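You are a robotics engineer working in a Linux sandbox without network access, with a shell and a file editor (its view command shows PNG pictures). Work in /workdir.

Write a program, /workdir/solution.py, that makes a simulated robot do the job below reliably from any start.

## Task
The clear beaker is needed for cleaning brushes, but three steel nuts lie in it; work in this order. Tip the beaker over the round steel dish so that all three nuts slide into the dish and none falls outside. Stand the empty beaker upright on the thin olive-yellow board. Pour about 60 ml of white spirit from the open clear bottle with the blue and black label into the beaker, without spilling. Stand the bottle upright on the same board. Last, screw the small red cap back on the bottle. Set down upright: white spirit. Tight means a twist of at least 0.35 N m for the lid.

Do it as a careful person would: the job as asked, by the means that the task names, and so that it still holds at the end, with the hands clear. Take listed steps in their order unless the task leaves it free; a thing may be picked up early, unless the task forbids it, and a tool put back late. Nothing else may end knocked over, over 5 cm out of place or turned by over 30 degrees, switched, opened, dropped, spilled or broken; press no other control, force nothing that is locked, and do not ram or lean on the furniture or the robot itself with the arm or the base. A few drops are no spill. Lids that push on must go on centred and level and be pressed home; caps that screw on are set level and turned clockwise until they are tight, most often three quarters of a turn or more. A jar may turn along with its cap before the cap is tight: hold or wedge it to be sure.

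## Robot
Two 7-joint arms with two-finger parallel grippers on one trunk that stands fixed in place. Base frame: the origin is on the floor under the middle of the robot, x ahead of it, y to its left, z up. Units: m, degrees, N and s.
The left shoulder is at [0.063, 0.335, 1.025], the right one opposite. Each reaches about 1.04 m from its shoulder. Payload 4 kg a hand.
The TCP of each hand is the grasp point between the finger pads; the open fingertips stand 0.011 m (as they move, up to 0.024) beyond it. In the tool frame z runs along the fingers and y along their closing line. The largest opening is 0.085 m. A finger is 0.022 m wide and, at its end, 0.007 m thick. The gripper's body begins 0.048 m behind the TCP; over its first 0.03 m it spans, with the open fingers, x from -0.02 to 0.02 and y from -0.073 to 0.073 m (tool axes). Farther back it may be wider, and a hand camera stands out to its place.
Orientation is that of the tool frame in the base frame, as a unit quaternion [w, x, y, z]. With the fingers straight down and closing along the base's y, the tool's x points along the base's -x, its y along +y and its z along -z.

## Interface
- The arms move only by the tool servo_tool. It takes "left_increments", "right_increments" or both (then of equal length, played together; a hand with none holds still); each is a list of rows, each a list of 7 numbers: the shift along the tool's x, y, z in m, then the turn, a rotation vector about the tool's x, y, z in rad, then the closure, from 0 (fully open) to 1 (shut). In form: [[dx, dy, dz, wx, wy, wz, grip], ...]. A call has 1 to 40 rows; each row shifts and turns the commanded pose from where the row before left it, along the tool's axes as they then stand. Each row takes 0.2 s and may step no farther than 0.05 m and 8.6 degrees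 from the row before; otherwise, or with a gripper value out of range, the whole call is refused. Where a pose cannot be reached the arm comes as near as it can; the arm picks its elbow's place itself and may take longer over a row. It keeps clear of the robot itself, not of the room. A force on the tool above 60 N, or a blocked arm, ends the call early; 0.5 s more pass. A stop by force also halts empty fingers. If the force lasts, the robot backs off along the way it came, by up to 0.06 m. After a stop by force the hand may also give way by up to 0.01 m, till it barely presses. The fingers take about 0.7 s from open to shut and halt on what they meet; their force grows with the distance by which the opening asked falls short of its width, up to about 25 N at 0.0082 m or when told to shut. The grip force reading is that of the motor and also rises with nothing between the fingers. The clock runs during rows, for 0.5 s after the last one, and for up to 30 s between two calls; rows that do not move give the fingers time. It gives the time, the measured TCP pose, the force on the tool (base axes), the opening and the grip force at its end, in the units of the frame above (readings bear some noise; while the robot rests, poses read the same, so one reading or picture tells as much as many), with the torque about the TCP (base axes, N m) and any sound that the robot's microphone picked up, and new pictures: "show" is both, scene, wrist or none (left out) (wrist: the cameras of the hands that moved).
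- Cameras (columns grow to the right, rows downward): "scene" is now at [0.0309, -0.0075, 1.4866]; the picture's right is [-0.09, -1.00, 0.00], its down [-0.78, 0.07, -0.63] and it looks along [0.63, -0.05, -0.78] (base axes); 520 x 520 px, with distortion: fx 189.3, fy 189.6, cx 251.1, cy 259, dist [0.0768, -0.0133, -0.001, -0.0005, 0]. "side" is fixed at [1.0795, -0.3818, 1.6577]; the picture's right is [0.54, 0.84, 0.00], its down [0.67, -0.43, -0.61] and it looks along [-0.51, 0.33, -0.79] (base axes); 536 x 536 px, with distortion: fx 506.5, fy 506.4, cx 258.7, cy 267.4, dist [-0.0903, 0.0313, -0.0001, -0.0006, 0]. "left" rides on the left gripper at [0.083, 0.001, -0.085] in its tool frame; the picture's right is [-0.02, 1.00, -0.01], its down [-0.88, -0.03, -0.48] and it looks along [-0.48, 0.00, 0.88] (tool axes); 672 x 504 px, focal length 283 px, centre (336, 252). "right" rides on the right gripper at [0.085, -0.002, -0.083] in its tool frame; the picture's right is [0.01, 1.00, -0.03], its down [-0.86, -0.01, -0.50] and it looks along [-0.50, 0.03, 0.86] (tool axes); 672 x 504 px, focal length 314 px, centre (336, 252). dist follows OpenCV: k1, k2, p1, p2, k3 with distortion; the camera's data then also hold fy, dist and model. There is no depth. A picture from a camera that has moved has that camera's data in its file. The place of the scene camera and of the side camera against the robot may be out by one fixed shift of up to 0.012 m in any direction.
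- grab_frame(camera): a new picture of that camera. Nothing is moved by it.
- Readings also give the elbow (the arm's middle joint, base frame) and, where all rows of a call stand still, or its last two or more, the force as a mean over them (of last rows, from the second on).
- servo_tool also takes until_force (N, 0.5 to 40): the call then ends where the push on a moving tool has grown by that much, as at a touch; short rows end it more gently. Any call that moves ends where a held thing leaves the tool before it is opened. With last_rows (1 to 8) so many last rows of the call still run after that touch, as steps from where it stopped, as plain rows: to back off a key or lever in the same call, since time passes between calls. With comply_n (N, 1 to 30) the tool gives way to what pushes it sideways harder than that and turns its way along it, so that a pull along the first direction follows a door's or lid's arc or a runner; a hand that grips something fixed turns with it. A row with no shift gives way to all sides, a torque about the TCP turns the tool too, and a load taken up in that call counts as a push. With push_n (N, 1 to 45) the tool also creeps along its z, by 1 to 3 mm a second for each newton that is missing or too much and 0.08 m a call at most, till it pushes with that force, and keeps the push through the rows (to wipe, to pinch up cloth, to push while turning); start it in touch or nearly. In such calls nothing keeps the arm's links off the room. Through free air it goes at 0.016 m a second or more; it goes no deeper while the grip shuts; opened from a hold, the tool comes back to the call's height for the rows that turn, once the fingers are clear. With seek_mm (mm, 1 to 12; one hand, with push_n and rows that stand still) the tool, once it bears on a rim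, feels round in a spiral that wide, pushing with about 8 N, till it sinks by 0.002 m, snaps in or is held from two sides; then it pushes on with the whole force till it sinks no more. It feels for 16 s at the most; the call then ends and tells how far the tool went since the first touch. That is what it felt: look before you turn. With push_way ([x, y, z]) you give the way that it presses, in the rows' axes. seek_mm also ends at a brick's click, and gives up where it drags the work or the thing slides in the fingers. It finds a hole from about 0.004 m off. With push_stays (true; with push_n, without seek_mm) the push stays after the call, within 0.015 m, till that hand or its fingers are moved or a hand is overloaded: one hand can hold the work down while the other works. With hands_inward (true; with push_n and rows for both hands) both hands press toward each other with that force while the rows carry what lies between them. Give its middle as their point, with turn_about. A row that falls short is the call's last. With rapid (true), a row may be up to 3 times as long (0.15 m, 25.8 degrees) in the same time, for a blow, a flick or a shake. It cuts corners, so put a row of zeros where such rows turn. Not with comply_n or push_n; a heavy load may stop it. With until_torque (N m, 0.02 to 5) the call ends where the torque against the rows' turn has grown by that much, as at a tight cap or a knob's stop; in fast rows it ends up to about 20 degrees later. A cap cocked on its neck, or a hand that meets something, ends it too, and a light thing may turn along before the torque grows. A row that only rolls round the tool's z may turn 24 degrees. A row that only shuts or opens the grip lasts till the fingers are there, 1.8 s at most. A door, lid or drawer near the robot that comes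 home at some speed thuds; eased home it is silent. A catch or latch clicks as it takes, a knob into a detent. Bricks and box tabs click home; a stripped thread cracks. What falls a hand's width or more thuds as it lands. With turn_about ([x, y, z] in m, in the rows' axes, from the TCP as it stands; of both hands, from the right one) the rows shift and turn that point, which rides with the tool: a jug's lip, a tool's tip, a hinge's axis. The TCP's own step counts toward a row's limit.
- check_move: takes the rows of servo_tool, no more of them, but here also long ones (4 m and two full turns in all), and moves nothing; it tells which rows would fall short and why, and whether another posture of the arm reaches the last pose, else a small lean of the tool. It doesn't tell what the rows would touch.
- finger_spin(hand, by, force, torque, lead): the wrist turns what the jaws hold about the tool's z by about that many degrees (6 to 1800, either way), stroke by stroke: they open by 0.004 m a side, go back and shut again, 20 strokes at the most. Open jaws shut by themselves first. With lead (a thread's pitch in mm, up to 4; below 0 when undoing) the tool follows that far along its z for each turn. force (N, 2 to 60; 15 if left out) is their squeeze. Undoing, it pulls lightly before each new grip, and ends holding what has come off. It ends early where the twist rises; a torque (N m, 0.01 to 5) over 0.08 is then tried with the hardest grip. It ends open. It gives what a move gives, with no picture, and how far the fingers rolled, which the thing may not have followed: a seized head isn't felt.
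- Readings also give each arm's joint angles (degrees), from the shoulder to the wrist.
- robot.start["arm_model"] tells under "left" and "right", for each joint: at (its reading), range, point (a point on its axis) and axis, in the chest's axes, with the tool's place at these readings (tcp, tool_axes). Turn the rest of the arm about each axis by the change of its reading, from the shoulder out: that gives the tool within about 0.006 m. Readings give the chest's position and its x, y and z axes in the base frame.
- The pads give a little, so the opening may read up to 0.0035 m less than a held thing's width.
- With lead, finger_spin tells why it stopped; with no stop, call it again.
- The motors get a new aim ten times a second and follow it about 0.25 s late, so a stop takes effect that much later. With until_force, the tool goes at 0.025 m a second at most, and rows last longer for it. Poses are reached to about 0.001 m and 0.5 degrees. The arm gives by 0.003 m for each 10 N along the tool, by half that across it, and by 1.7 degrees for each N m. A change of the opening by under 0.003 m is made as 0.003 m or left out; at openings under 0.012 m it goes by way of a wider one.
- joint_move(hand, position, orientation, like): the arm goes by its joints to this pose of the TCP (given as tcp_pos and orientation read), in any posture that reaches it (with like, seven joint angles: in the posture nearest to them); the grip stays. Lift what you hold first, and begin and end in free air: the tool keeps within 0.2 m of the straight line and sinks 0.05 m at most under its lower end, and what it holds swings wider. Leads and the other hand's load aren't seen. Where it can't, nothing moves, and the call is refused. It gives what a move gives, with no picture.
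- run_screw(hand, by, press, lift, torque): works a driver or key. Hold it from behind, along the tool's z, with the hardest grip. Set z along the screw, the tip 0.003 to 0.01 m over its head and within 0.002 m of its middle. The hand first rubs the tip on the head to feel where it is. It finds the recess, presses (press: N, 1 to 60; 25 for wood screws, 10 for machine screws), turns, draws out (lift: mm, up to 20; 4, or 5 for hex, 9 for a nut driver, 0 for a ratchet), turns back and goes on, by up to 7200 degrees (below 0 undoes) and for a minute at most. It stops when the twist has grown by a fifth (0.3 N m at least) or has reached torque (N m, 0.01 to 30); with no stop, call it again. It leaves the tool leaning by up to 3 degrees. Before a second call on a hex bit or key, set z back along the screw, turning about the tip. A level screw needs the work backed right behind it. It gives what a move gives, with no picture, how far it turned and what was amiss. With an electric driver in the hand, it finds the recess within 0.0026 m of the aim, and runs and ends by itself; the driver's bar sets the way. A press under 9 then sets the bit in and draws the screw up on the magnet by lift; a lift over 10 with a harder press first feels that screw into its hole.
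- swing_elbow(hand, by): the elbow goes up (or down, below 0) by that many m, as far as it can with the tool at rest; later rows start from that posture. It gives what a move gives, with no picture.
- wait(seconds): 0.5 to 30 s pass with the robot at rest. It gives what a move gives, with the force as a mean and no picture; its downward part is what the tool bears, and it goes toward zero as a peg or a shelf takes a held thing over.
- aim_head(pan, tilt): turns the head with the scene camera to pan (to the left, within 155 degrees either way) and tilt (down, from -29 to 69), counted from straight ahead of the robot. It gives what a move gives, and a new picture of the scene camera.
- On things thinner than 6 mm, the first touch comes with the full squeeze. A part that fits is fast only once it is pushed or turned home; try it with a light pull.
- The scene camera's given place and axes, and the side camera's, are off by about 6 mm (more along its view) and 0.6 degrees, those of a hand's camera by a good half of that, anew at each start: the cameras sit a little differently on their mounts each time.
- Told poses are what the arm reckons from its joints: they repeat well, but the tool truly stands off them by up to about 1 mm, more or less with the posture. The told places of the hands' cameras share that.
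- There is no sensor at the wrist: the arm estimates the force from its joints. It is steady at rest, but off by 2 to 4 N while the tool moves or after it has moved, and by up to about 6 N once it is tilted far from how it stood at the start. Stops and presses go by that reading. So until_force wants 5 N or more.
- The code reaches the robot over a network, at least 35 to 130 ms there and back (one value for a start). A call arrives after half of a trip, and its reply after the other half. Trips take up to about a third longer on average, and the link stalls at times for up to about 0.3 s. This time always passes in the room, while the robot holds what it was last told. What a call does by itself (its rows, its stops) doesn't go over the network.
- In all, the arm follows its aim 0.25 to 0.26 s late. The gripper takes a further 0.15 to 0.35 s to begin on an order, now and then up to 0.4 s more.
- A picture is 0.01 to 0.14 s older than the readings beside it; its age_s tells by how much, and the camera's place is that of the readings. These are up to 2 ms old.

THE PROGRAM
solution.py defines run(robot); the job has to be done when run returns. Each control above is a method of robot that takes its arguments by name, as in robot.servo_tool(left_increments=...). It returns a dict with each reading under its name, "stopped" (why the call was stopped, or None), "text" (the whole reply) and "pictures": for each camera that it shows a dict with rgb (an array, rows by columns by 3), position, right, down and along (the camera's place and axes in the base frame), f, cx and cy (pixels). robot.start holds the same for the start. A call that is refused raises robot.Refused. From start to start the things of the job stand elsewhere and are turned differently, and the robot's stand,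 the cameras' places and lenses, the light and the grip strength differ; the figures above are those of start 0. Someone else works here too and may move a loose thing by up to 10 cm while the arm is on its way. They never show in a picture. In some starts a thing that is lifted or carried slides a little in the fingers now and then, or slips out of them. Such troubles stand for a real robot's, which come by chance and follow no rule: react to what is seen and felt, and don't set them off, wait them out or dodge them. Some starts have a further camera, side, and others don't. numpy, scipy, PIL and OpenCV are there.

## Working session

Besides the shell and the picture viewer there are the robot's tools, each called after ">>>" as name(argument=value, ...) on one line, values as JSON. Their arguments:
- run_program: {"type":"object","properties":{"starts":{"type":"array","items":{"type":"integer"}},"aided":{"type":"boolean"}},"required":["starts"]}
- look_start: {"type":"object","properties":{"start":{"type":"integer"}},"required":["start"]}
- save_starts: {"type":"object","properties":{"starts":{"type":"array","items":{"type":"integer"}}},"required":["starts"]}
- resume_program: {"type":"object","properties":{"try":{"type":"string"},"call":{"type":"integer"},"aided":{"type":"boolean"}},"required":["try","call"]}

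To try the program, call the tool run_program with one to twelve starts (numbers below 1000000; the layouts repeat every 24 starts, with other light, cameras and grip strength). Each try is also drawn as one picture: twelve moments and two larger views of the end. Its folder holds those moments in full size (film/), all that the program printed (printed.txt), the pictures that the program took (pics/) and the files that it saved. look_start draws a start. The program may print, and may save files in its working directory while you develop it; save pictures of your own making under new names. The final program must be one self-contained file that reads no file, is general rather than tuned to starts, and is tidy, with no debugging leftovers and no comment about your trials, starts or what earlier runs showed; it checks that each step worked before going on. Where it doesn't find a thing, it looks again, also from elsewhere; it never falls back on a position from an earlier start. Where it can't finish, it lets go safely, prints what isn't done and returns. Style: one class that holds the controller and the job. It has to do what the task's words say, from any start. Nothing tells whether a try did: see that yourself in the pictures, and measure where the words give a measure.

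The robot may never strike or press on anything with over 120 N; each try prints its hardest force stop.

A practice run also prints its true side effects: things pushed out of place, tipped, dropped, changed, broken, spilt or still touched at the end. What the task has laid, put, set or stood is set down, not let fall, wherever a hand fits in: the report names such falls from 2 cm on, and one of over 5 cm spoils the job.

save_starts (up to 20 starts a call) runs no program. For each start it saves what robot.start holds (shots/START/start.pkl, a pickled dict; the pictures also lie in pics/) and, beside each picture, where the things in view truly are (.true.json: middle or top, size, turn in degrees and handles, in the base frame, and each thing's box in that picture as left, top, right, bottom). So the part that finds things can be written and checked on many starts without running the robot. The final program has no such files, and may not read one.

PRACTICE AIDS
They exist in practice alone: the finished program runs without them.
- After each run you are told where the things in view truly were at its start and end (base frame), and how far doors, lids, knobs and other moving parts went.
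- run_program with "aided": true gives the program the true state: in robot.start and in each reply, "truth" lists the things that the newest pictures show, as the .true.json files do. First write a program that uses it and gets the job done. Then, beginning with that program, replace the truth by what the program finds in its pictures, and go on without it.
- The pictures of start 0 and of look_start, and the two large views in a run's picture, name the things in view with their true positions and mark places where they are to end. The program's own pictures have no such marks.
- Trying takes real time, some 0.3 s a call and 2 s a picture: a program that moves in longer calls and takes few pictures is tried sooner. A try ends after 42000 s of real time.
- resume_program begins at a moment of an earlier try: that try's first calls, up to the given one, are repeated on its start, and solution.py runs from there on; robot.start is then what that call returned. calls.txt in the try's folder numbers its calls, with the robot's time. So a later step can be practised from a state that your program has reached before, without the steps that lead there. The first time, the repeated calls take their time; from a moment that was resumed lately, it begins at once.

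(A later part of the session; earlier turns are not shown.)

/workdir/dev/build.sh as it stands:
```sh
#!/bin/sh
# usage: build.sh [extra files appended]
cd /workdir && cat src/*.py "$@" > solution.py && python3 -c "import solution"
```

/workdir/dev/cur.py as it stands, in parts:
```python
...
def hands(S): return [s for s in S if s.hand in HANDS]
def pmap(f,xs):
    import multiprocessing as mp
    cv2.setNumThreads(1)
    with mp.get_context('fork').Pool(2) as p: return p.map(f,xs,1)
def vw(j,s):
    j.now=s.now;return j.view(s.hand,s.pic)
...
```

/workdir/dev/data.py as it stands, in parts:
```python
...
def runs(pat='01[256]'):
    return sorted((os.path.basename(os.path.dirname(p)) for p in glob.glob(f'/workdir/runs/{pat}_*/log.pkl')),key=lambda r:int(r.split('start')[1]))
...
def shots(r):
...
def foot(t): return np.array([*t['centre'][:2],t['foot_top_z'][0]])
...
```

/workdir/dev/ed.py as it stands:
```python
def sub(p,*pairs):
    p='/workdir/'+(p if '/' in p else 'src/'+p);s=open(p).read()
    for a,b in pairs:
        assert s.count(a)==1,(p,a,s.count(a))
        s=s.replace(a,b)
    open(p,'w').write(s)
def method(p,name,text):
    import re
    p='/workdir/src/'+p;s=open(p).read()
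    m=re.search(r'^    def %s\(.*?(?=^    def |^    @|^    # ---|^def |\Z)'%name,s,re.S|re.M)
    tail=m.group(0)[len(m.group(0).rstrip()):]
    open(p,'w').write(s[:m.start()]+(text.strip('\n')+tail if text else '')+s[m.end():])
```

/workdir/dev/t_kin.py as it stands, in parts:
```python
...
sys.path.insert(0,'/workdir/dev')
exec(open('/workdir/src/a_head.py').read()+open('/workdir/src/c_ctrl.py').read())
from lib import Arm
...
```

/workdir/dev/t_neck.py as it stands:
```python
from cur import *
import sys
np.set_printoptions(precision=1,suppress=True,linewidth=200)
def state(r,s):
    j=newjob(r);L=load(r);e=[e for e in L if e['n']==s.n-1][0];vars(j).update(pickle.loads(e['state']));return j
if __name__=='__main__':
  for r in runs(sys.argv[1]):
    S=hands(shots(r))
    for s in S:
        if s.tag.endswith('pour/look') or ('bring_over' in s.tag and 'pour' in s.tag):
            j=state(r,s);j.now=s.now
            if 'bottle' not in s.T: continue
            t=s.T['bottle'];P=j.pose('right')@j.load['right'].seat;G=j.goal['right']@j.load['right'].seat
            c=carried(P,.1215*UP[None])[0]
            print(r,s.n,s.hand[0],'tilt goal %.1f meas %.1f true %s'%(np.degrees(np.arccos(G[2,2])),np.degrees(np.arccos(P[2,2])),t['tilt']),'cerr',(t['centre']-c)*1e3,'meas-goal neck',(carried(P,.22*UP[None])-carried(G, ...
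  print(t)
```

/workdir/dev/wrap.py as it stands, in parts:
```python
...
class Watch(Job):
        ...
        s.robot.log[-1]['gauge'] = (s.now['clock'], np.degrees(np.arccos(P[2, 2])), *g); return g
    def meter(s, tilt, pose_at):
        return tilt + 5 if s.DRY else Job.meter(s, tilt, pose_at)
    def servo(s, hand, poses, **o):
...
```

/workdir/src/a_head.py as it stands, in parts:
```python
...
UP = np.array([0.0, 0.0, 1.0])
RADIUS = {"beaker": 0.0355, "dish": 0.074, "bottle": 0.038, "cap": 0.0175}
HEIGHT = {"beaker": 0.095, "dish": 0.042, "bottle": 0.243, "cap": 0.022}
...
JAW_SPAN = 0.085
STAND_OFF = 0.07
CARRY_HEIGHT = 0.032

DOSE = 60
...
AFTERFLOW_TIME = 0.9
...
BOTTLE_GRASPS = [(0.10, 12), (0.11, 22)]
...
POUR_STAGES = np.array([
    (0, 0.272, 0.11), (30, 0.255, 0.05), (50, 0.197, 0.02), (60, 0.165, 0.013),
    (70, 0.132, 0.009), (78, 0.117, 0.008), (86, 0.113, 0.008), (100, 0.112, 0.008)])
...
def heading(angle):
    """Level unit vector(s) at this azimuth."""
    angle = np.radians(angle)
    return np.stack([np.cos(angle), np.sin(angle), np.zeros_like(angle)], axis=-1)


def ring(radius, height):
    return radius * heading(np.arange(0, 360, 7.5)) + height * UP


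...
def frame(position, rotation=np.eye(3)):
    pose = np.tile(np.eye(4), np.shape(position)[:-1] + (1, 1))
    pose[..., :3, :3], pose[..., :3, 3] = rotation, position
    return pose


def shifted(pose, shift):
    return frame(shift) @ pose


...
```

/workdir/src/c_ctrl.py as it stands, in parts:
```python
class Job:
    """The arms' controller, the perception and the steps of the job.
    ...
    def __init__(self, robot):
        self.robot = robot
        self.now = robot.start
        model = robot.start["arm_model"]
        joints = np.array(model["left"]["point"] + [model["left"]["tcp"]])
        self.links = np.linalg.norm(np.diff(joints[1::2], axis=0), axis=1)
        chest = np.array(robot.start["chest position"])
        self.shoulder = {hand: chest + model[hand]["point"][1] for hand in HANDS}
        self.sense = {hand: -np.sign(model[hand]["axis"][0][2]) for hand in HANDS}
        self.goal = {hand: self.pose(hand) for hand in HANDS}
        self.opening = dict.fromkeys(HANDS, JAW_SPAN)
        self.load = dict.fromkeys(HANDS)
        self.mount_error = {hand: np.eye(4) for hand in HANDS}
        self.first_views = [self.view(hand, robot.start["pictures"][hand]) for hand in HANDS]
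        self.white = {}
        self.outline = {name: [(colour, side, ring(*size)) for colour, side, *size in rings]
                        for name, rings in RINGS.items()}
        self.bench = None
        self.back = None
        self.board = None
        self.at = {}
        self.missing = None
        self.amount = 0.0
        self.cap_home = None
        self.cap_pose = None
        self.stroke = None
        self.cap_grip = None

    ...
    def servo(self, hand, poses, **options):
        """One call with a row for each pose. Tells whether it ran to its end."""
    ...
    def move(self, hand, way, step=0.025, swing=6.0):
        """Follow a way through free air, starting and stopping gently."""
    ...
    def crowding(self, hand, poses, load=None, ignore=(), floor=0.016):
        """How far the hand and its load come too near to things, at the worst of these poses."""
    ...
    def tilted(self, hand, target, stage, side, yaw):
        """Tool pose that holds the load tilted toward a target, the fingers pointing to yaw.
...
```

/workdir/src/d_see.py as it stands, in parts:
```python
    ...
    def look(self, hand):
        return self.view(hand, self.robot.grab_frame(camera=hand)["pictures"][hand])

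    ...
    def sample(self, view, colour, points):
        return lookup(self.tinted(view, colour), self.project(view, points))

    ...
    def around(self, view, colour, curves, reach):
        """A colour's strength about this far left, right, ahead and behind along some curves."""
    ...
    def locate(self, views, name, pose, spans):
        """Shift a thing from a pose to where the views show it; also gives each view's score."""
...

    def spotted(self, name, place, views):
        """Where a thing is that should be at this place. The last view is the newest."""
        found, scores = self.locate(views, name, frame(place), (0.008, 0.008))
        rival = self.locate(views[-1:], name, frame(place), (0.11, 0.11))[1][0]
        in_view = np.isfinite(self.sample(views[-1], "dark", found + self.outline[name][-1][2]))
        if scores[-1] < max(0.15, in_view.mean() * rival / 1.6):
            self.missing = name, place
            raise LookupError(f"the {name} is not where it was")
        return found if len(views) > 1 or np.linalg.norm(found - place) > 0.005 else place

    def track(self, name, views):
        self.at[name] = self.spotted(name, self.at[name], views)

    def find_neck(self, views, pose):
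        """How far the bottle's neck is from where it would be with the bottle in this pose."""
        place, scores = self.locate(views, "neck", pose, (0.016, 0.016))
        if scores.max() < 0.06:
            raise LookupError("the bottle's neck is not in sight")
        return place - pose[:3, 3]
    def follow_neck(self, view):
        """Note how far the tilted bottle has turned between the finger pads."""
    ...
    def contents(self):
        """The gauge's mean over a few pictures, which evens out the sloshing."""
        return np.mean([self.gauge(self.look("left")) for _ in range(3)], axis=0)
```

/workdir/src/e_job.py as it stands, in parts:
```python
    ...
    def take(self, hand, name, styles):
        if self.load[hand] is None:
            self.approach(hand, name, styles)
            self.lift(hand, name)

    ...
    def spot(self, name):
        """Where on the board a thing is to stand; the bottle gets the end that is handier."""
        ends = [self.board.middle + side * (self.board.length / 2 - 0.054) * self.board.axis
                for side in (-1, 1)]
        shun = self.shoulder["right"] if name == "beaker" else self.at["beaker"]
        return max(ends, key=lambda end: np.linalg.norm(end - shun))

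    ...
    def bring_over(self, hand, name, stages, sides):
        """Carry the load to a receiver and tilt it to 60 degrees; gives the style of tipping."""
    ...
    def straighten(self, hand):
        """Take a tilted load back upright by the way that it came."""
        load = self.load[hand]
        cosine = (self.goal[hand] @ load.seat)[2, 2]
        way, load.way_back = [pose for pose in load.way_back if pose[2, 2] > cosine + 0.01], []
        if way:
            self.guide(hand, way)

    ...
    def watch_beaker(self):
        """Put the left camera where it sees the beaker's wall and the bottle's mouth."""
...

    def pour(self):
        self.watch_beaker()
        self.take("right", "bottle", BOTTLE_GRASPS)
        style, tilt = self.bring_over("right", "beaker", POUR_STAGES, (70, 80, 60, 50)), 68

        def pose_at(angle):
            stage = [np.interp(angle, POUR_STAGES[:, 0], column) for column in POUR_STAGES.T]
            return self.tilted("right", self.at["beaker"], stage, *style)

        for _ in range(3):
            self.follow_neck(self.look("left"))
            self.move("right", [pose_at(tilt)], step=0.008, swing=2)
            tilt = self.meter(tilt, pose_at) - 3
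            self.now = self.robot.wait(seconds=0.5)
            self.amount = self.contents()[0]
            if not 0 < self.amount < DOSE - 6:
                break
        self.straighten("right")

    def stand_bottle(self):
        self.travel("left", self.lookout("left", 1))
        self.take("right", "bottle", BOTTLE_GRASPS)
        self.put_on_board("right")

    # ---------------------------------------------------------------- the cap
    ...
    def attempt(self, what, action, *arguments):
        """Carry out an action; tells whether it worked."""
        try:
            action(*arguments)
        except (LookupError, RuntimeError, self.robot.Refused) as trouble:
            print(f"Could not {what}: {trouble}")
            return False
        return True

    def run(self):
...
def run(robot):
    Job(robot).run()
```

View /tmp/a.png

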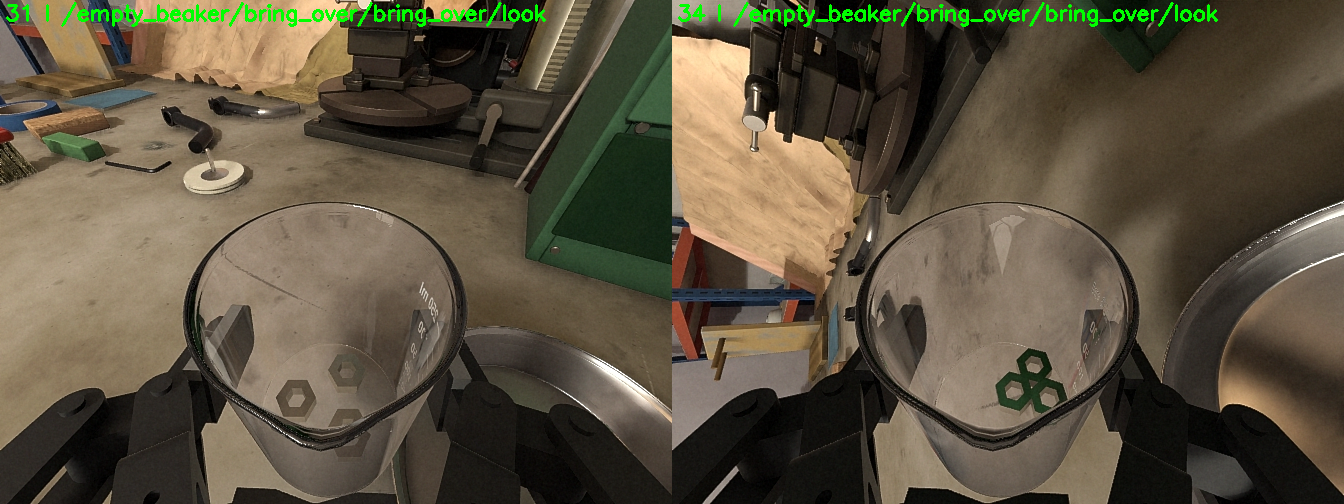

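```bash
cd /workdir/dev && cat > t_dish.py <<'E'
from t_neck import *
def f(r):
    S=hands(shots(r));o=''
    for s in S:
        if s.tag.endswith('bring_over/look') and 'empty' in s.tag and 'dish' in s.T:
            n='dish'
            j=state(r,s);v=vw(j,s);f,sc=j.locate([v],n,frame(j.at[n]),(.008,.008));g,rv=j.locate([v],n,frame(j.at[n]),(.11,.11))
            iv=np.isfinite(j.sample(v,'dark',f+j.outline[n][-1][2])).mean();t=foot(s.T['dish'])
            o+=' | %d off%d %.2f iv%.2f riv %.2f err%d'%(s.n,np.linalg.norm(t-j.at[n])*1e3,sc[0],iv,rv[0],np.linalg.norm(t-g)*1e3)
    return r+o
for o in pmap(f,runs('01[78]')+runs('02[145]')): print(o[:230])
E
python3 t_dish.py
```

```text
018_start0 | 29 off1 0.79 iv1.00 riv 0.87 err99 | 33 off1 0.46 iv0.60 riv 0.56 err149
017_start3 | 34 off1 0.65 iv1.00 riv 0.65 err1 | 37 off0 0.40 iv0.58 riv 0.40 err4
018_start4 | 33 off1 0.72 iv1.00 riv 0.72 err1 | 36 off1 0.33 iv0.52 riv 0.34 err114
018_start5 | 33 off1 0.53 iv0.77 riv 0.53 err0 | 36 off1 0.38 iv0.54 riv 0.38 err1
018_start9 | 29 off2 0.75 iv1.00 riv 0.75 err3 | 32 off2 0.52 iv0.62 riv 0.52 err1
017_start11 | 26 off2 0.76 iv1.00 riv 0.76 err1 | 29 off1 0.48 iv0.56 riv 0.48 err3
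018_start11 | 27 off1 0.82 iv1.00 riv 0.82 err0 | 30 off1 0.50 iv0.58 riv 0.52 err1
017_start13 | 26 off10 0.65 iv1.00 riv 0.58 err7 | 29 off6 0.42 iv0.56 riv 0.41 err6
017_start14 | 28 off3 0.77 iv1.00 riv 0.80 err107 | 31 off1 0.48 iv0.56 riv 0.48 err2
018_start15 | 32 off4 0.50 iv0.73 riv 0.89 err115 | 35 off4 0.36 iv0.58 riv 0.36 err4
018_start20 | 29 off0 0.78 iv1.00 riv 0.78 err2 | 32 off0 0.45 iv0.52 riv 0.50 err151
017_start21 | 28 off2 0.62 iv0.94 riv 0.62 err1 | 31 off1 0.31 iv0.46 riv 0.55 err142 | 45 off8 0.62 iv0.90 riv 0.62 err1 | 48 off1 0.35 iv0.48 riv 0.43 err130
018_start22 | 29 off1 0.78 iv1.00 riv 0.78 err1 | 32 off1 0.57 iv0.62 riv 0.57 err2
017_start23 | 28 off2 0.82 iv1.00 riv 0.82 err1 | 31 off1 0.36 iv0.50 riv 0.41 err117
024_start1 | 47 off23 0.42 iv1.00 riv 0.78 err1 | 93 off3 0.71 iv1.00 riv 0.71 err2 | 96 off3 0.40 iv0.54 riv 0.42 err117
021_start1 | 47 off73 0.09 iv1.00 riv 0.53 err149 | 60 off112 0.13 iv1.00 riv 0.52 err223 | 73 off3 0.73 iv1.00 riv 0.73 err2 | 76 off2 0.40 iv0.54 riv 0.40 err2
021_start6 | 45 off32 0.27 iv1.00 riv 0.93 err122 | 58 off6 0.77 iv1.00 riv 0.96 err118 | 61 off3 0.48 iv0.60 riv 0.48 err2
025_start6 | 33 off97 0.24 iv1.00 riv 0.51 err129 | 83 off2 0.74 iv1.00 riv 0.74 err1 | 86 off2 0.59 iv0.77 riv 0.60 err2
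024_start6 | 51 off83 0.27 iv1.00 riv 0.71 err2
021_start8 | 49 off33 0.14 iv1.00 riv 0.68 err1 | 66 off8 0.80 iv1.00 riv 0.80 err1 | 69 off1 0.45 iv0.56 riv 0.45 err1
025_start9 | 31 off97 0.25 iv0.85 riv 0.42 err135 | 34 off98 0.20 iv0.58 riv 0.32 err168
021_start9 | 49 off83 0.17 iv1.00 riv 0.41 err179 | 66 off3 0.79 iv1.00 riv 0.79 err3 | 69 off3 0.51 iv0.62 riv 0.51 err1
024_start9 | 49 off60 0.21 iv0.83 riv 0.71 err0
021_start17 | 45 off98 0.15 iv1.00 riv 0.85 err104 | 58 off5 0.78 iv1.00 riv 0.83 err108 | 61 off1 0.46 iv0.56 riv 0.46 err1
025_start17 | 34 off3 0.78 iv1.00 riv 0.78 err2 | 63 off3 0.77 iv1.00 riv 0.77 err1 | 66 off3 0.45 iv0.56 riv 0.45 err1
024_start17 | 45 off40 0.24 iv1.00 riv 0.88 err129 | 87 off1 0.80 iv1.00 riv 0.82 err112 | 90 off1 0.43 iv0.58 riv 0.43 err2
021_start19 | 45 off51 0.24 iv1.00 riv 0.72 err1 | 58 off3 0.77 iv1.00 riv 0.77 err1 | 61 off3 0.65 iv0.75 riv 0.65 err1
024_start19 | 45 off90 0.12 iv1.00 riv 0.68 err2 | 87 off4 0.75 iv1.00 riv 0.75 err1 | 90 off4 0.66 iv0.75 riv 0.66 err2
025_start23 | 34 off2 0.86 iv1.00 riv 0.86 err3 | 65 off2 0.81 iv1.00 riv 0.81 err1 | 68 off2 0.35 iv0.52 riv 0.38 err121
```

```bash
cd /workdir/dev && cat > t_spot.py <<'E'
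from t_neck import *
def f(r):
    S=hands(shots(r));o=[]
    for s in S:
        t=s.tag;n=None
        if t.endswith('approach/look'): n='beaker' if 'beaker' in t else 'bottle';k='app'+s.hand[0]
        elif t.endswith('put_on_board/look'):
            own=('stand_beaker' in t)==(s.hand=='left');n=('beaker' if s.hand=='left' else 'bottle') if own else 'board';k='put'+s.hand[0]
        elif t.endswith('watch_beaker/look') or (t.endswith('bring_over/look') and 'pour' in t): n='beaker';k='watch'
        elif t.endswith('take_cap/look'): n='cap';k='cap'
        if n is None or n not in s.T or s.T[n]['tilt']>3: continue
        j=state(r,s);v=vw(j,s);at=j.board.middle if n=='board' else j.at[n]
        f,sc=j.locate([v],n,frame(at),(.008,.008));g,rv=j.locate([v],n,frame(at),(.11,.11))
        iv=np.mean([np.isfinite(j.sample(v,'dark',f+c[2])).mean() for c in j.outline[n]]);tf=foot(s.T[n])
        rng=np.random.default_rng(s.n);fs=[]
        for _ in range(4):
            p=np.append(tf[:2],at[2])+rng.uniform(.025,.1)*heading(rng.uniform(0,360));q,sq=j.locate([v],n,frame(p),(.008,.008))
            fs.append((sq[0],np.linalg.norm((q-tf)[:2])))
        o.append((n,k,r,s.n,np.linalg.norm((tf-at)[:2]),sc[0],iv,rv[0],fs))
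    return o
A=sum(pmap(f,runs('01[78]')+runs('02[145]')),[]);pickle.dump(A,open('/tmp/spot.pkl','wb'))
np.set_printoptions(precision=2)
for key in sorted({a[:2] for a in A}):
    B=[a for a in A if a[:2]==key and a[4]<.011]
    F=np.array([(x,x/a[7]) for a in B for x,d in a[8] if d>.012])
    print(key,len(B),'true',np.sort([a[5] for a in B])[:4],'med %.2f'%np.median([a[5] for a in B]),'ivmin %.2f'%min(a[6] for a in B),'ratio',np.sort([a[5]/a[7] for a in B])[:3],'false',np.sort(F[:,0])[-4:],'p90 %.2f'%np.percentile(F[:,0],90),'fratio',np.sort(F[:,1])[-3:])
E
timeout 570 python3 t_spot.py
```

```text
('beaker', 'appl') 76 true [0.41 0.47 0.48 0.5 ] med 0.66 ivmin 1.00 ratio [0.92 0.97 0.99] false [0.18 0.19 0.22 0.27] p90 0.12 fratio [0.32 0.46 0.56]
('beaker', 'putl') 23 true [0.46 0.47 0.49 0.5 ] med 0.55 ivmin 1.00 ratio [0.86 0.94 0.99] false [0.18 0.19 0.24 0.25] p90 0.17 fratio [0.37 0.43 0.45]
('beaker', 'watch') 77 true [0.22 0.26 0.3  0.33] med 0.45 ivmin 1.00 ratio [0.81 0.84 0.96] false [0.24 0.25 0.32 0.32] p90 0.18 fratio [0.68 0.91 0.94]
('board', 'putl') 23 true [0.41 0.41 0.49 0.49] med 0.60 ivmin 1.00 ratio [1. 1. 1.] false [0.37 0.38 0.42 0.43] p90 0.33 fratio [0.58 0.59 0.65]
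('board', 'putr') 23 true [0.48 0.55 0.55 0.56] med 0.68 ivmin 1.00 ratio [1. 1. 1.] false [0.41 0.42 0.43 0.43] p90 0.36 fratio [0.65 0.67 0.68]
('bottle', 'appl') 82 true [0.3  0.3  0.33 0.34] med 0.53 ivmin 1.00 ratio [1. 1. 1.] false [0.2  0.2  0.21 0.22] p90 0.15 fratio [0.41 0.42 0.48]
('bottle', 'appr') 51 true [0.33 0.35 0.35 0.36] med 0.54 ivmin 1.00 ratio [0.99 1.   1.  ] false [0.18 0.19 0.24 0.35] p90 0.15 fratio [0.44 0.44 0.61]
('bottle', 'putr') 22 true [0.36 0.37 0.38 0.39] med 0.55 ivmin 1.00 ratio [1. 1. 1.] false [0.18 0.18 0.19 0.19] p90 0.15 fratio [0.41 0.42 0.48]
('cap', 'cap') 69 true [0.26 0.3  0.31 0.31] med 0.39 ivmin 1.00 ratio [1. 1. 1.] false [0.07 0.08 0.09 0.1 ] p90 0.05 fratio [0.25 0.26 0.28]
```

```bash
cd /workdir/dev && python3 - <<'E'
from ed import *
method('d_see.py','spotted','''
    def spotted(self, name, place, views):
        """Where a thing is that should be at this place. The last view is the newest.

        No other place nearby may look much more like it. The dish is seen past the beaker in
        the hand, whose rim looks alike, so it is judged by its own outline alone.
        """
        found, scores = self.locate(views, name, frame(place), (0.008, 0.008))
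        if name == "dish":
            rim = self.sample(views[-1], "dark", found + ring(RADIUS[name], HEIGHT[name]))
            needed = 0.4 * np.isfinite(rim).mean()
        else:
            needed = 0.7 * self.locate(views[-1:], name, frame(place), (0.11, 0.11))[1][0]
        if scores[-1] < max(needed, 0.12):
            self.missing = name, place
            raise LookupError(f"the {name} is not where it was")
        return found if len(views) > 1 or np.linalg.norm(found - place) > 0.005 else place
''')
sub('a_head.py',('CARRY_HEIGHT = 0.032','CARRY_HEIGHT = 0.038'),('(0, 0.272, 0.11)','(0, 0.277, 0.11)'))
sub('c_ctrl.py',('        self.amount = 0.0\n','        self.tilt = 68.0\n        self.amount = 0.0\n'))
method('e_job.py','meter','''
    def meter(self, pose_at):
        """Tilt the bottle on in steps till the dose, with what is on its way, has run."""
        readings, limit, wet = [], POUR_STAGES[-1, 0], False
        while self.tilt < limit:
            readings.append((self.now["clock"], *self.contents()))
            seconds, gain, _ = np.subtract(readings[-1], readings[-3:][0])
            _, amount, haze = readings[-1]
            if not wet and (amount > 0 or haze - readings[0][2] > 0.04):
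                limit, wet = min(limit, self.tilt + 5.5), True
            flow = np.clip(gain / max(seconds, 1), 0.5, 14)
            time_left = (DOSE - amount) / flow - AFTERFLOW_TIME
            if time_left < 0.9:
                time.sleep(max(time_left, 0))
                return
            if time_left < 2.5:
                self.now = self.robot.wait(seconds=0.5)
                continue
            if not wet:
                self.follow_neck(self.look("left"))
            tilts = self.tilt + np.array([0.7] if wet else [0.75, 1.5])
            if not self.servo("right", [pose_at(tilt) for tilt in tilts]):
                raise RuntimeError(self.now["stopped"])
            self.tilt = tilts[-1]
''')
method('e_job.py','pour','''
    def pour(self):
        self.watch_beaker()
        self.take("right", "bottle", BOTTLE_GRASPS)
        style = self.bring_over("right", "beaker", POUR_STAGES, (70, 80, 60, 50))

        def pose_at(tilt):
            stage = [np.interp(tilt, POUR_STAGES[:, 0], column) for column in POUR_STAGES.T]
            return self.tilted("right", self.at["beaker"], stage, *style)

        for _ in range(3):
            self.follow_neck(self.look("left"))
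            self.move("right", [pose_at(self.tilt)], step=0.008, swing=2)
            try:
                self.meter(pose_at)
            finally:
                self.servo("right", [pose_at(self.tilt - back) for back in (4, 9, 13, 15)])
                self.tilt -= 3
            self.now = self.robot.wait(seconds=0.5)
            self.amount = self.contents()[0]
            if not 0 < self.amount < DOSE - 6:
                break
        self.straighten("right")
''')
sub('e_job.py',('except (LookupError, RuntimeError, self.robot.Refused) as trouble','except (LookupError, RuntimeError, ValueError, self.robot.Refused) as trouble'))
sub('dev/wrap.py',('''    def meter(s, tilt, pose_at):
        return tilt + 5 if s.DRY else Job.meter(s, tilt, pose_at)''','''    def meter(s, pose_at):
        if not s.DRY: Job.meter(s, pose_at)'''))
E
cd .. && dev/build.sh && awk 'length>100{print FILENAME": "FNR": "$0}' src/*.py; cat dev/t_g.py dev/t_gv.py
```

```text
src/d_see.py: 65:             left, right, *_ = self.around(still, "dark", edges - shifts[:, None, None], coarse / 1000)
src/e_job.py: 293:             self.move("right", [shifted(grip, self.at["cap"] + each * UP) for each in heights], step)
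src/e_job.py: 399:             if self.opening[hand] < JAW_SPAN or self.back and self.crowding(hand, self.goal[hand][None]):
from data import *
for r in runs(sys.argv[1]):
    G=[(e['n'],*e['gauge']) for e in load(r) if 'gauge' in e]
    if not G: continue
    k=max(0,[i for i,g in enumerate(G) if g[4]-G[0][4]>.02 or g[3]>0 or i==len(G)-1][0]-2)
    print(r,'n',G[k][0],'-',G[-1][0],'haze0 %.2f'%G[0][4],' | '.join('%.1f %.1f %.0f %.0f'%(g[1]-G[k][1],g[2],g[3],100*(g[4]-G[0][4])) for g in G[k:]))
from t_neck import *
def pours(r):
    L=load(r);G={e['n']:e['gauge'] for e in L if 'gauge' in e};S=[s for s in hands(shots(r)) if s.n in G]
    j=state(r,S[0]);g0=G[S[0].n]
    for s in S: s.g=G[s.n]
    k=max(1,[i for i,s in enumerate(S) if s.g[3]-g0[3]>.02 or s.g[2]>0 or i==len(S)-1][0]-1)
    return j,S,k
def cropb(j,s,w=200,top=.125):
    v=vw(j,s);f=j.at['beaker'];p=j.project(v,np.vstack([f+ring(.04,-.005),f+ring(.04,top)]));a,b=np.int32(np.maximum(p.min(0),0)),np.int32(p.max(0))
    im=np.uint8(np.clip(v.rgb/j.white[v.hand]*170,0,255))[a[1]:b[1],a[0]:b[0],::-1]
    im=cv2.resize(im,(w,int(w*(top+.03)/.085)),interpolation=cv2.INTER_CUBIC);cv2.putText(im,'%s:%d %.0f %.0f'%(s.run.split('t')[-1],s.n,s.g[1],s.g[2]),(2,14),0,.5,(0,255,255),1);return im
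if __name__=='__main__':
  A=[]
  for r in sys.argv[1:]:
    j,S,k=pours(r);ss=S[k+1:k+9];ss+=[S[-1]]*(8-len(ss))
    A+=[cropb(j,s,240) for s in ss]
  mont(A,'/tmp/a.png',8,240)
```

```bash
cd /workdir/dev && python3 - <<'E'
from ed import *
sub('d_see.py',('''            left, right, *_ = self.around(still, "dark", edges - shifts[:, None, None], coarse / 1000)
''','''            curves = edges - shifts[:, None, None]
            left, right, *_ = self.around(still, "dark", curves, 0.001 * coarse)
'''))
sub('e_job.py',('''            self.move("right", [shifted(grip, self.at["cap"] + each * UP) for each in heights], step)
''','''            grasp = shifted(grip, self.at["cap"])
            self.move("right", [shifted(grasp, height * UP) for height in heights], step=step)
'''),('''            if self.opening[hand] < JAW_SPAN or self.back and self.crowding(hand, self.goal[hand][None]):
''','''            hemmed_in = self.back and self.crowding(hand, self.goal[hand][None])
            if hemmed_in or self.opening[hand] < JAW_SPAN:
'''))
E
cd .. && dev/build.sh dev/wrap.py
```

```text
(no output)
```

>>> run_program(starts=[97,98,99,102,103,104,105,106,108,109], aided=true)

```text
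start 97: the program ran to its end; ended at 344 s after 250 calls; force stops 0; side effects: none; picture: runs/026_start97/film.png
truly, at the start (base frame, m): lab beaker middle [0.733, -0.012, 0.814], turned 149.0 degrees; steel parts dish middle [0.603, 0.489, 0.788], turned 120.0 degrees; painted hardboard offcut middle [0.621, -0.056, 0.769], turned 0.0 degrees; white spirit bottle middle [0.841, -0.162, 0.888], turned -161.0 degrees
truly, at the end (base frame, m): lab beaker middle [0.62, 0.006, 0.818], turned 156.0 degrees; steel parts dish middle [0.603, 0.489, 0.788], turned 120.0 degrees; steel nut middle [0.552, 0.507, 0.79], turned -15.0 degrees; steel nut middle [0.547, 0.49, 0.79], turned -105.0 degrees; steel nut middle [0.577, 0.511, 0.784], turned -86.0 degrees; painted hardboard offcut middle [0.62, -0.056, 0.769], turned 0.0 degrees; white spirit bottle middle [0.62, -0.118, 0.892], turned 163.0 degrees; lid middle [0.62, -0.118, 1.006], turned -79.0 degrees; extractor switch middle [0.867, 0.258, 1.056], turned to -0.0 degrees (shut 0.0, open 50.0); filter door middle [0.87, 0.378, 0.968], turned to 0.0 degrees (shut 0.0, open 110.0)
truly, parts that move: extractor switch turns from 0 (shut) to 50 (open) degrees: -0 at the start, -0 to -0 on the way, -0 at the end; filter door turns from 0 (shut) to 110 (open) degrees: 0 at the start, 0 to 0 on the way, 0 at the end; extractor fan turns from 0 (shut) to 360 (open) degrees: 0 at the start, 0 to 0 on the way, 0 at the end; dust drawer slides from 0 (shut) to 90 (open) mm: 0 at the start, 0 to 0 on the way, 0 at the end; table crank turns from 0 (shut) to 8000 (open) degrees: -0 at the start, -0 to -0 on the way, -0 at the end
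 neck 97 [-4.  5. -1.]
The beaker holds about 61 ml.
The job is done.
calls 250 clock 343.7 real 4715

start 98: the program ran to its end; ended at 317 s after 218 calls; force stops 0; side effects: none; picture: runs/026_start98/film.png
truly, at the start (base frame, m): lab beaker middle [0.665, 0.08, 0.8], turned 76.0 degrees; steel parts dish middle [0.634, 0.302, 0.774], turned 74.0 degrees; painted hardboard offcut middle [0.611, -0.109, 0.755], turned -67.0 degrees; white spirit bottle middle [0.731, -0.397, 0.874], turned 146.0 degrees; extractor switch middle [0.84, 0.1, 1.042], turned to -0.0 degrees (shut 0.0, open 50.0)
truly, at the end (base frame, m): lab beaker middle [0.671, -0.084, 0.804], turned 66.0 degrees; steel parts dish middle [0.633, 0.302, 0.774], turned 74.0 degrees; steel nut middle [0.598, 0.272, 0.771], turned -131.0 degrees; steel nut middle [0.588, 0.293, 0.775], turned -47.0 degrees; steel nut middle [0.614, 0.334, 0.771], turned 150.0 degrees; painted hardboard offcut middle [0.612, -0.11, 0.755], turned -67.0 degrees; white spirit bottle middle [0.546, -0.129, 0.878], turned 60.0 degrees; lid middle [0.546, -0.129, 0.992], turned -36.0 degrees; filter door middle [0.858, 0.218, 0.954], turned to 0.0 degrees (shut 0.0, open 110.0); extractor switch middle [0.84, 0.1, 1.042], turned to -0.0 degrees (shut 0.0, open 50.0)
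truly, parts that move: extractor switch turns from 0 (shut) to 50 (open) degrees: -0 at the start, -0 to -0 on the way, -0 at the end; filter door turns from 0 (shut) to 110 (open) degrees: 0 at the start, 0 to 0 on the way, 0 at the end; extractor fan turns from 0 (shut) to 360 (open) degrees: 0 at the start, 0 to 0 on the way, 0 at the end; dust drawer slides from 0 (shut) to 90 (open) mm: 0 at the start, 0 to 0 on the way, 0 at the end; table crank turns from 0 (shut) to 8000 (open) degrees: -0 at the start, -0 to -0 on the way, -0 at the end
  SLID bottle 66 7 err [-2. -1.  7.]
  SLID bottle 72 6 err [-0.  0.  1.]
 seek 186
The beaker holds about 55 ml.
The job is done.
calls 218 clock 316.9 real 5409

start 99: the program ran to its end; ended at 348 s after 245 calls; force stops 0; side effects: none; picture: runs/026_start99/film.png
truly, at the start (base frame, m): lab beaker middle [0.703, 0.078, 0.806], turned 112.0 degrees; steel parts dish middle [0.706, 0.486, 0.779], turned -45.0 degrees; painted hardboard offcut middle [0.768, -0.144, 0.76], turned 164.0 degrees; white spirit bottle middle [0.764, -0.356, 0.88], turned -130.0 degrees; extractor switch middle [0.867, 0.156, 1.047], turned to -0.0 degrees (shut 0.0, open 50.0)
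truly, at the end (base frame, m): lab beaker middle [0.785, -0.079, 0.81], turned 105.0 degrees; steel parts dish middle [0.706, 0.486, 0.779], turned -45.0 degrees; steel nut middle [0.657, 0.494, 0.776], turned -57.0 degrees; steel nut middle [0.687, 0.473, 0.781], turned -1.0 degrees; painted hardboard offcut middle [0.768, -0.144, 0.76], turned 164.0 degrees; white spirit bottle middle [0.753, -0.209, 0.884], turned -125.0 degrees; lid middle [0.753, -0.209, 0.998], turned -28.0 degrees; filter door middle [0.876, 0.275, 0.96], turned to 0.0 degrees (shut 0.0, open 110.0); extractor switch middle [0.867, 0.156, 1.047], turned to -0.0 degrees (shut 0.0, open 50.0)
truly, parts that move: extractor switch turns from 0 (shut) to 50 (open) degrees: -0 at the start, -0 to -0 on the way, -0 at the end; filter door turns from 0 (shut) to 110 (open) degrees: 0 at the start, 0 to 0 on the way, 0 at the end; extractor fan turns from 0 (shut) to 360 (open) degrees: 0 at the start, 0 to 0 on the way, 0 at the end; dust drawer slides from 0 (shut) to 90 (open) mm: 0 at the start, 0 to 0 on the way, 0 at the end; table crank turns from 0 (shut) to 8000 (open) degrees: -0 at the start, -0 to -0 on the way, -0 at the end; table vice screw turns from -634 (shut) to 2336 (open) degrees: 0 at the start, 0 to 0 on the way, 0 at the end; drill table slides from 0 (shut) to 200 (open) mm: -0 at the start, -0 to -0 on the way, -0 at the end
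The beaker holds about 56 ml.
The job is done.
calls 245 clock 347.4 real 5318

start 102: the program ran to its end; ended at 386 s after 302 calls; force stops 0; side effects: none; picture: runs/026_start102/film.png
truly, at the start (base frame, m): lab beaker middle [0.552, -0.029, 0.802], turned -3.0 degrees; steel parts dish middle [0.704, 0.332, 0.775], turned 143.0 degrees; steel nut middle [0.566, -0.037, 0.763], turned -3.0 degrees; painted hardboard offcut middle [0.658, -0.256, 0.756], turned 115.0 degrees; white spirit bottle middle [0.641, -0.438, 0.876], turned 143.0 degrees
truly, at the end (base frame, m): lab beaker middle [0.713, -0.228, 0.806], turned 4.0 degrees; steel parts dish middle [0.704, 0.331, 0.775], turned 143.0 degrees; steel nut middle [0.703, 0.301, 0.773], turned 35.0 degrees; steel nut middle [0.659, 0.356, 0.773], turned 104.0 degrees; steel nut middle [0.699, 0.284, 0.776], turned 122.0 degrees; painted hardboard offcut middle [0.658, -0.256, 0.756], turned 115.0 degrees; white spirit bottle middle [0.596, -0.281, 0.88], turned 54.0 degrees; lid middle [0.596, -0.281, 0.994], turned -71.0 degrees; filter door middle [0.863, 0.169, 0.956], turned to 0.0 degrees (shut 0.0, open 110.0); extractor plug middle [0.887, -0.362, 0.869], turned -94.0 degrees
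truly, parts that move: filter door turns from 0 (shut) to 110 (open) degrees: 0 at the start, 0 to 0 on the way, 0 at the end; extractor switch turns from 0 (shut) to 50 (open) degrees: -0 at the start, -0 to -0 on the way, -0 at the end; extractor fan turns from 0 (shut) to 360 (open) degrees: 0 at the start, 0 to 0 on the way, 0 at the end; dust drawer slides from 0 (shut) to 90 (open) mm: 0 at the start, 0 to 0 on the way, 0 at the end; table crank turns from 0 (shut) to 8000 (open) degrees: -0 at the start, -0 to -0 on the way, -0 at the end; table vice screw turns from -634 (shut) to 2336 (open) degrees: 0 at the start, 0 to 0 on the way, 0 at the end
  SLID beaker 23 37 err [-2.  1.  1.]
Could not tip the nuts into the dish: the beaker has slid too far in the fingers
 neck 162 [-3.  6. -1.]
 neck 167 [-2.  6. -1.]
 neck 172 [-3.  7. -1.]
The beaker holds about 60 ml.
The job is done.
calls 302 clock 386.0 real 3663

start 103: the program ran to its end; ended at 314 s after 223 calls; force stops 0; side effects: none; picture: runs/026_start103/film.png
truly, at the start (base frame, m): lab beaker middle [0.798, 0.102, 0.8], turned 162.0 degrees; steel parts dish middle [0.668, 0.279, 0.773], turned -178.0 degrees; painted hardboard offcut middle [0.718, -0.181, 0.754], turned 78.0 degrees; white spirit bottle middle [0.743, -0.347, 0.874], turned -53.0 degrees
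truly, at the end (base frame, m): lab beaker middle [0.787, -0.197, 0.804], turned 143.0 degrees; steel parts dish middle [0.668, 0.279, 0.773], turned -178.0 degrees; steel nut middle [0.619, 0.291, 0.771], turned -26.0 degrees; steel nut middle [0.642, 0.289, 0.771], turned -121.0 degrees; steel nut middle [0.632, 0.264, 0.771], turned 139.0 degrees; painted hardboard offcut middle [0.718, -0.181, 0.754], turned 78.0 degrees; white spirit bottle middle [0.649, -0.164, 0.878], turned -57.0 degrees; lid middle [0.649, -0.164, 0.992], turned -26.0 degrees; filter door middle [0.918, 0.253, 0.954], turned to 0.0 degrees (shut 0.0, open 110.0)
truly, parts that move: filter door turns from 0 (shut) to 110 (open) degrees: 0 at the start, 0 to 0 on the way, 0 at the end; extractor switch turns from 0 (shut) to 50 (open) degrees: -0 at the start, -0 to -0 on the way, -0 at the end; dust drawer slides from 0 (shut) to 90 (open) mm: 0 at the start, 0 to 0 on the way, 0 at the end; extractor fan turns from 0 (shut) to 360 (open) degrees: 0 at the start, 0 to 0 on the way, 0 at the end
The beaker holds about 59 ml.
The job is done.
calls 223 clock 313.4 real 3533

start 104: the program ran to its end; ended at 317 s after 262 calls; force stops 0; side effects: none; picture: runs/026_start104/film.png
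truly, at the start (base frame, m): lab beaker middle [0.775, 0.147, 0.8], turned 175.0 degrees; steel parts dish middle [0.697, 0.49, 0.773], turned 154.0 degrees; painted hardboard offcut middle [0.65, -0.096, 0.754], turned 111.0 degrees; white spirit bottle middle [0.747, -0.312, 0.874], turned 23.0 degrees
truly, at the end (base frame, m): lab beaker middle [0.712, -0.072, 0.804], turned 158.0 degrees; steel parts dish middle [0.697, 0.49, 0.773], turned 154.0 degrees; steel nut middle [0.655, 0.502, 0.771], turned -161.0 degrees; steel nut middle [0.665, 0.486, 0.775], turned -117.0 degrees; steel nut middle [0.645, 0.481, 0.775], turned 177.0 degrees; painted hardboard offcut middle [0.65, -0.096, 0.754], turned 111.0 degrees; white spirit bottle middle [0.589, -0.122, 0.878], turned -71.0 degrees; lid middle [0.589, -0.122, 0.992], turned 39.0 degrees; filter door middle [0.888, 0.282, 0.954], turned to 0.0 degrees (shut 0.0, open 110.0); extractor switch middle [0.872, 0.164, 1.041], turned to -0.0 degrees (shut 0.0, open 50.0)
truly, parts that move: filter door turns from 0 (shut) to 110 (open) degrees: 0 at the start, 0 to 0 on the way, 0 at the end; extractor switch turns from 0 (shut) to 50 (open) degrees: -0 at the start, -0 to -0 on the way, -0 at the end; extractor fan turns from 0 (shut) to 360 (open) degrees: 0 at the start, 0 to 0 on the way, 0 at the end; dust drawer slides from 0 (shut) to 90 (open) mm: 0 at the start, 0 to 0 on the way, 0 at the end; table crank turns from 0 (shut) to 8000 (open) degrees: -0 at the start, -0 to -0 on the way, -0 at the end; table vice screw turns from -634 (shut) to 2336 (open) degrees: 0 at the start, 0 to 0 on the way, 0 at the end
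The beaker holds about 60 ml.
The job is done.
calls 262 clock 317.1 real 5582

start 105: the program ran to its end; ended at 475 s after 314 calls; force stops 0; side effects: none; picture: runs/026_start105/film.png
truly, at the start (base frame, m): lab beaker middle [0.611, 0.084, 0.802], turned -43.0 degrees; steel parts dish middle [0.738, 0.358, 0.775], turned 90.0 degrees; painted hardboard offcut middle [0.74, -0.139, 0.756], turned -136.0 degrees; white spirit bottle middle [0.784, -0.374, 0.876], turned 142.0 degrees
truly, at the end (base frame, m): lab beaker middle [0.789, -0.188, 0.806], turned -31.0 degrees; steel parts dish middle [0.738, 0.358, 0.775], turned 90.0 degrees; steel nut middle [0.691, 0.36, 0.772], turned -150.0 degrees; steel nut middle [0.708, 0.36, 0.772], turned -144.0 degrees; steel nut middle [0.709, 0.388, 0.772], turned 27.0 degrees; painted hardboard offcut middle [0.74, -0.139, 0.756], turned -136.0 degrees; white spirit bottle middle [0.683, -0.079, 0.88], turned 84.0 degrees; lid middle [0.683, -0.079, 0.994], turned 54.0 degrees
truly, parts that move: extractor switch turns from 0 (shut) to 50 (open) degrees: -0 at the start, -0 to -0 on the way, -0 at the end; filter door turns from 0 (shut) to 110 (open) degrees: 0 at the start, 0 to 0 on the way, 0 at the end; dust drawer slides from 0 (shut) to 90 (open) mm: 0 at the start, 0 to 0 on the way, 0 at the end; extractor fan turns from 0 (shut) to 360 (open) degrees: 0 at the start, 0 to 0 on the way, 0 at the end; table crank turns from 0 (shut) to 8000 (open) degrees: -0 at the start, -0 to -0 on the way, -0 at the end
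  SLID beaker 26 39 err [-2. -1.  2.]
Could not tip the nuts into the dish: the beaker has slid too far in the fingers
  SLID beaker 52 25 err [-3.  2.  2.]
Could not tip the nuts into the dish: the beaker has slid too far in the fingers
Could not tip the nuts into the dish: the beaker is not where it was
 neck 198 [ 1. -6. -2.]
  STOP 295 t/cap_bottle/screw_cap/twist/servo/servo 432.1 row 4 (right hand): the torque grew by the amount asked; the commanded pose is now the me
  STOP 296 t/cap_bottle/screw_cap/twist/servo/servo 435.0 row 7 (right hand): the torque grew by the amount asked; the commanded pose is now the me
The beaker holds about 57 ml.
The job is done.
calls 314 clock 475.0 real 3295

start 106: the program ran to its end; ended at 343 s after 250 calls; force stops 0; side effects: none; picture: runs/026_start106/film.png
truly, at the start (base frame, m): lab beaker middle [0.819, 0.121, 0.816], turned 86.0 degrees; steel parts dish middle [0.677, 0.452, 0.79], turned -148.0 degrees; painted hardboard offcut middle [0.67, 0.111, 0.771], turned 14.0 degrees; white spirit bottle middle [0.847, -0.236, 0.89], turned -165.0 degrees; lid middle [0.666, -0.259, 0.78], turned -118.0 degrees
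truly, at the end (base frame, m): lab beaker middle [0.654, 0.17, 0.82], turned 86.0 degrees; steel parts dish middle [0.676, 0.452, 0.79], turned -148.0 degrees; steel nut middle [0.645, 0.468, 0.787], turned -79.0 degrees; steel nut middle [0.629, 0.435, 0.787], turned -68.0 degrees; painted hardboard offcut middle [0.67, 0.111, 0.771], turned 14.0 degrees; white spirit bottle middle [0.688, 0.048, 0.894], turned -163.0 degrees; lid middle [0.688, 0.048, 1.008], turned 59.0 degrees; filter door middle [0.915, 0.333, 0.97], turned to 0.0 degrees (shut 0.0, open 110.0); extractor switch middle [0.905, 0.214, 1.058], turned to -0.0 degrees (shut 0.0, open 50.0)
truly, parts that move: filter door turns from 0 (shut) to 110 (open) degrees: 0 at the start, 0 to 0 on the way, 0 at the end; extractor switch turns from 0 (shut) to 50 (open) degrees: -0 at the start, -0 to -0 on the way, -0 at the end; dust drawer slides from 0 (shut) to 90 (open) mm: 0 at the start, 0 to 0 on the way, 0 at the end; table crank turns from 0 (shut) to 8000 (open) degrees: -0 at the start, -0 to -0 on the way, -0 at the end; extractor fan turns from 0 (shut) to 360 (open) degrees: 0 at the start, 0 to 0 on the way, 0 at the end
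The beaker holds about 66 ml.
The job is done.
calls 250 clock 342.5 real 5798

start 108: the program ran to its end; ended at 332 s after 265 calls; force stops 0; side effects: none; picture: runs/026_start108/film.png
truly, at the start (base frame, m): lab beaker middle [0.737, 0.173, 0.798], turned 69.0 degrees; steel parts dish middle [0.723, 0.557, 0.772], turned 51.0 degrees; painted hardboard offcut middle [0.63, -0.061, 0.753], turned 31.0 degrees; white spirit bottle middle [0.792, -0.273, 0.872], turned -2.0 degrees
truly, at the end (base frame, m): lab beaker middle [0.664, -0.12, 0.802], turned 46.0 degrees; steel parts dish middle [0.723, 0.557, 0.772], turned 51.0 degrees; painted hardboard offcut middle [0.63, -0.061, 0.753], turned 31.0 degrees; white spirit bottle middle [0.596, 0.002, 0.876], turned -71.0 degrees; lid middle [0.596, 0.002, 0.99], turned -32.0 degrees; extractor switch middle [0.883, 0.225, 1.04], turned to -0.0 degrees (shut 0.0, open 50.0); filter door middle [0.892, 0.344, 0.952], turned to 0.0 degrees (shut 0.0, open 110.0)
truly, parts that move: extractor switch turns from 0 (shut) to 50 (open) degrees: -0 at the start, -0 to -0 on the way, -0 at the end; filter door turns from 0 (shut) to 110 (open) degrees: 0 at the start, 0 to 0 on the way, 0 at the end; extractor fan turns from 0 (shut) to 360 (open) degrees: 0 at the start, 0 to 0 on the way, 0 at the end; dust drawer slides from 0 (shut) to 90 (open) mm: 0 at the start, 0 to 0 on the way, 0 at the end; table crank turns from 0 (shut) to 8000 (open) degrees: -0 at the start, -0 to -0 on the way, -0 at the end; table vice screw turns from -634 (shut) to 2336 (open) degrees: 0 at the start, 0 to 0 on the way, 0 at the end; drill table slides from 0 (shut) to 200 (open) mm: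 -0 at the start, -0 to -0 on the way, -0 at the end
The beaker holds about 65 ml.
The job is done.
calls 265 clock 332.1 real 4013

start 109: the program ran to its end; ended at 295 s after 217 calls; force stops 0; side effects: none; picture: runs/026_start109/film.png
truly, at the start (base frame, m): lab beaker middle [0.608, 0.073, 0.809], turned 47.0 degrees; steel parts dish middle [0.749, 0.279, 0.783], turned 113.0 degrees; painted hardboard offcut middle [0.626, -0.202, 0.764], turned -77.0 degrees; white spirit bottle middle [0.694, -0.373, 0.883], turned 73.0 degrees
truly, at the end (base frame, m): lab beaker middle [0.685, -0.187, 0.813], turned 53.0 degrees; steel parts dish middle [0.749, 0.279, 0.783], turned 113.0 degrees; steel nut middle [0.722, 0.25, 0.78], turned 162.0 degrees; steel nut middle [0.76, 0.307, 0.78], turned 78.0 degrees; steel nut middle [0.712, 0.3, 0.784], turned -112.0 degrees; painted hardboard offcut middle [0.626, -0.202, 0.764], turned -77.0 degrees; white spirit bottle middle [0.559, -0.213, 0.887], turned 25.0 degrees; lid middle [0.559, -0.213, 1.001], turned 5.0 degrees
truly, parts that move: extractor switch turns from 0 (shut) to 50 (open) degrees: -0 at the start, -0 to -0 on the way, -0 at the end; filter door turns from 0 (shut) to 110 (open) degrees: 0 at the start, 0 to 0 on the way, 0 at the end; dust drawer slides from 0 (shut) to 90 (open) mm: 0 at the start, 0 to 0 on the way, 0 at the end; extractor fan turns from 0 (shut) to 360 (open) degrees: 0 at the start, 0 to 0 on the way, 0 at the end
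The beaker holds about 54 ml.
The job is done.
calls 217 clock 294.4 real 2684
```

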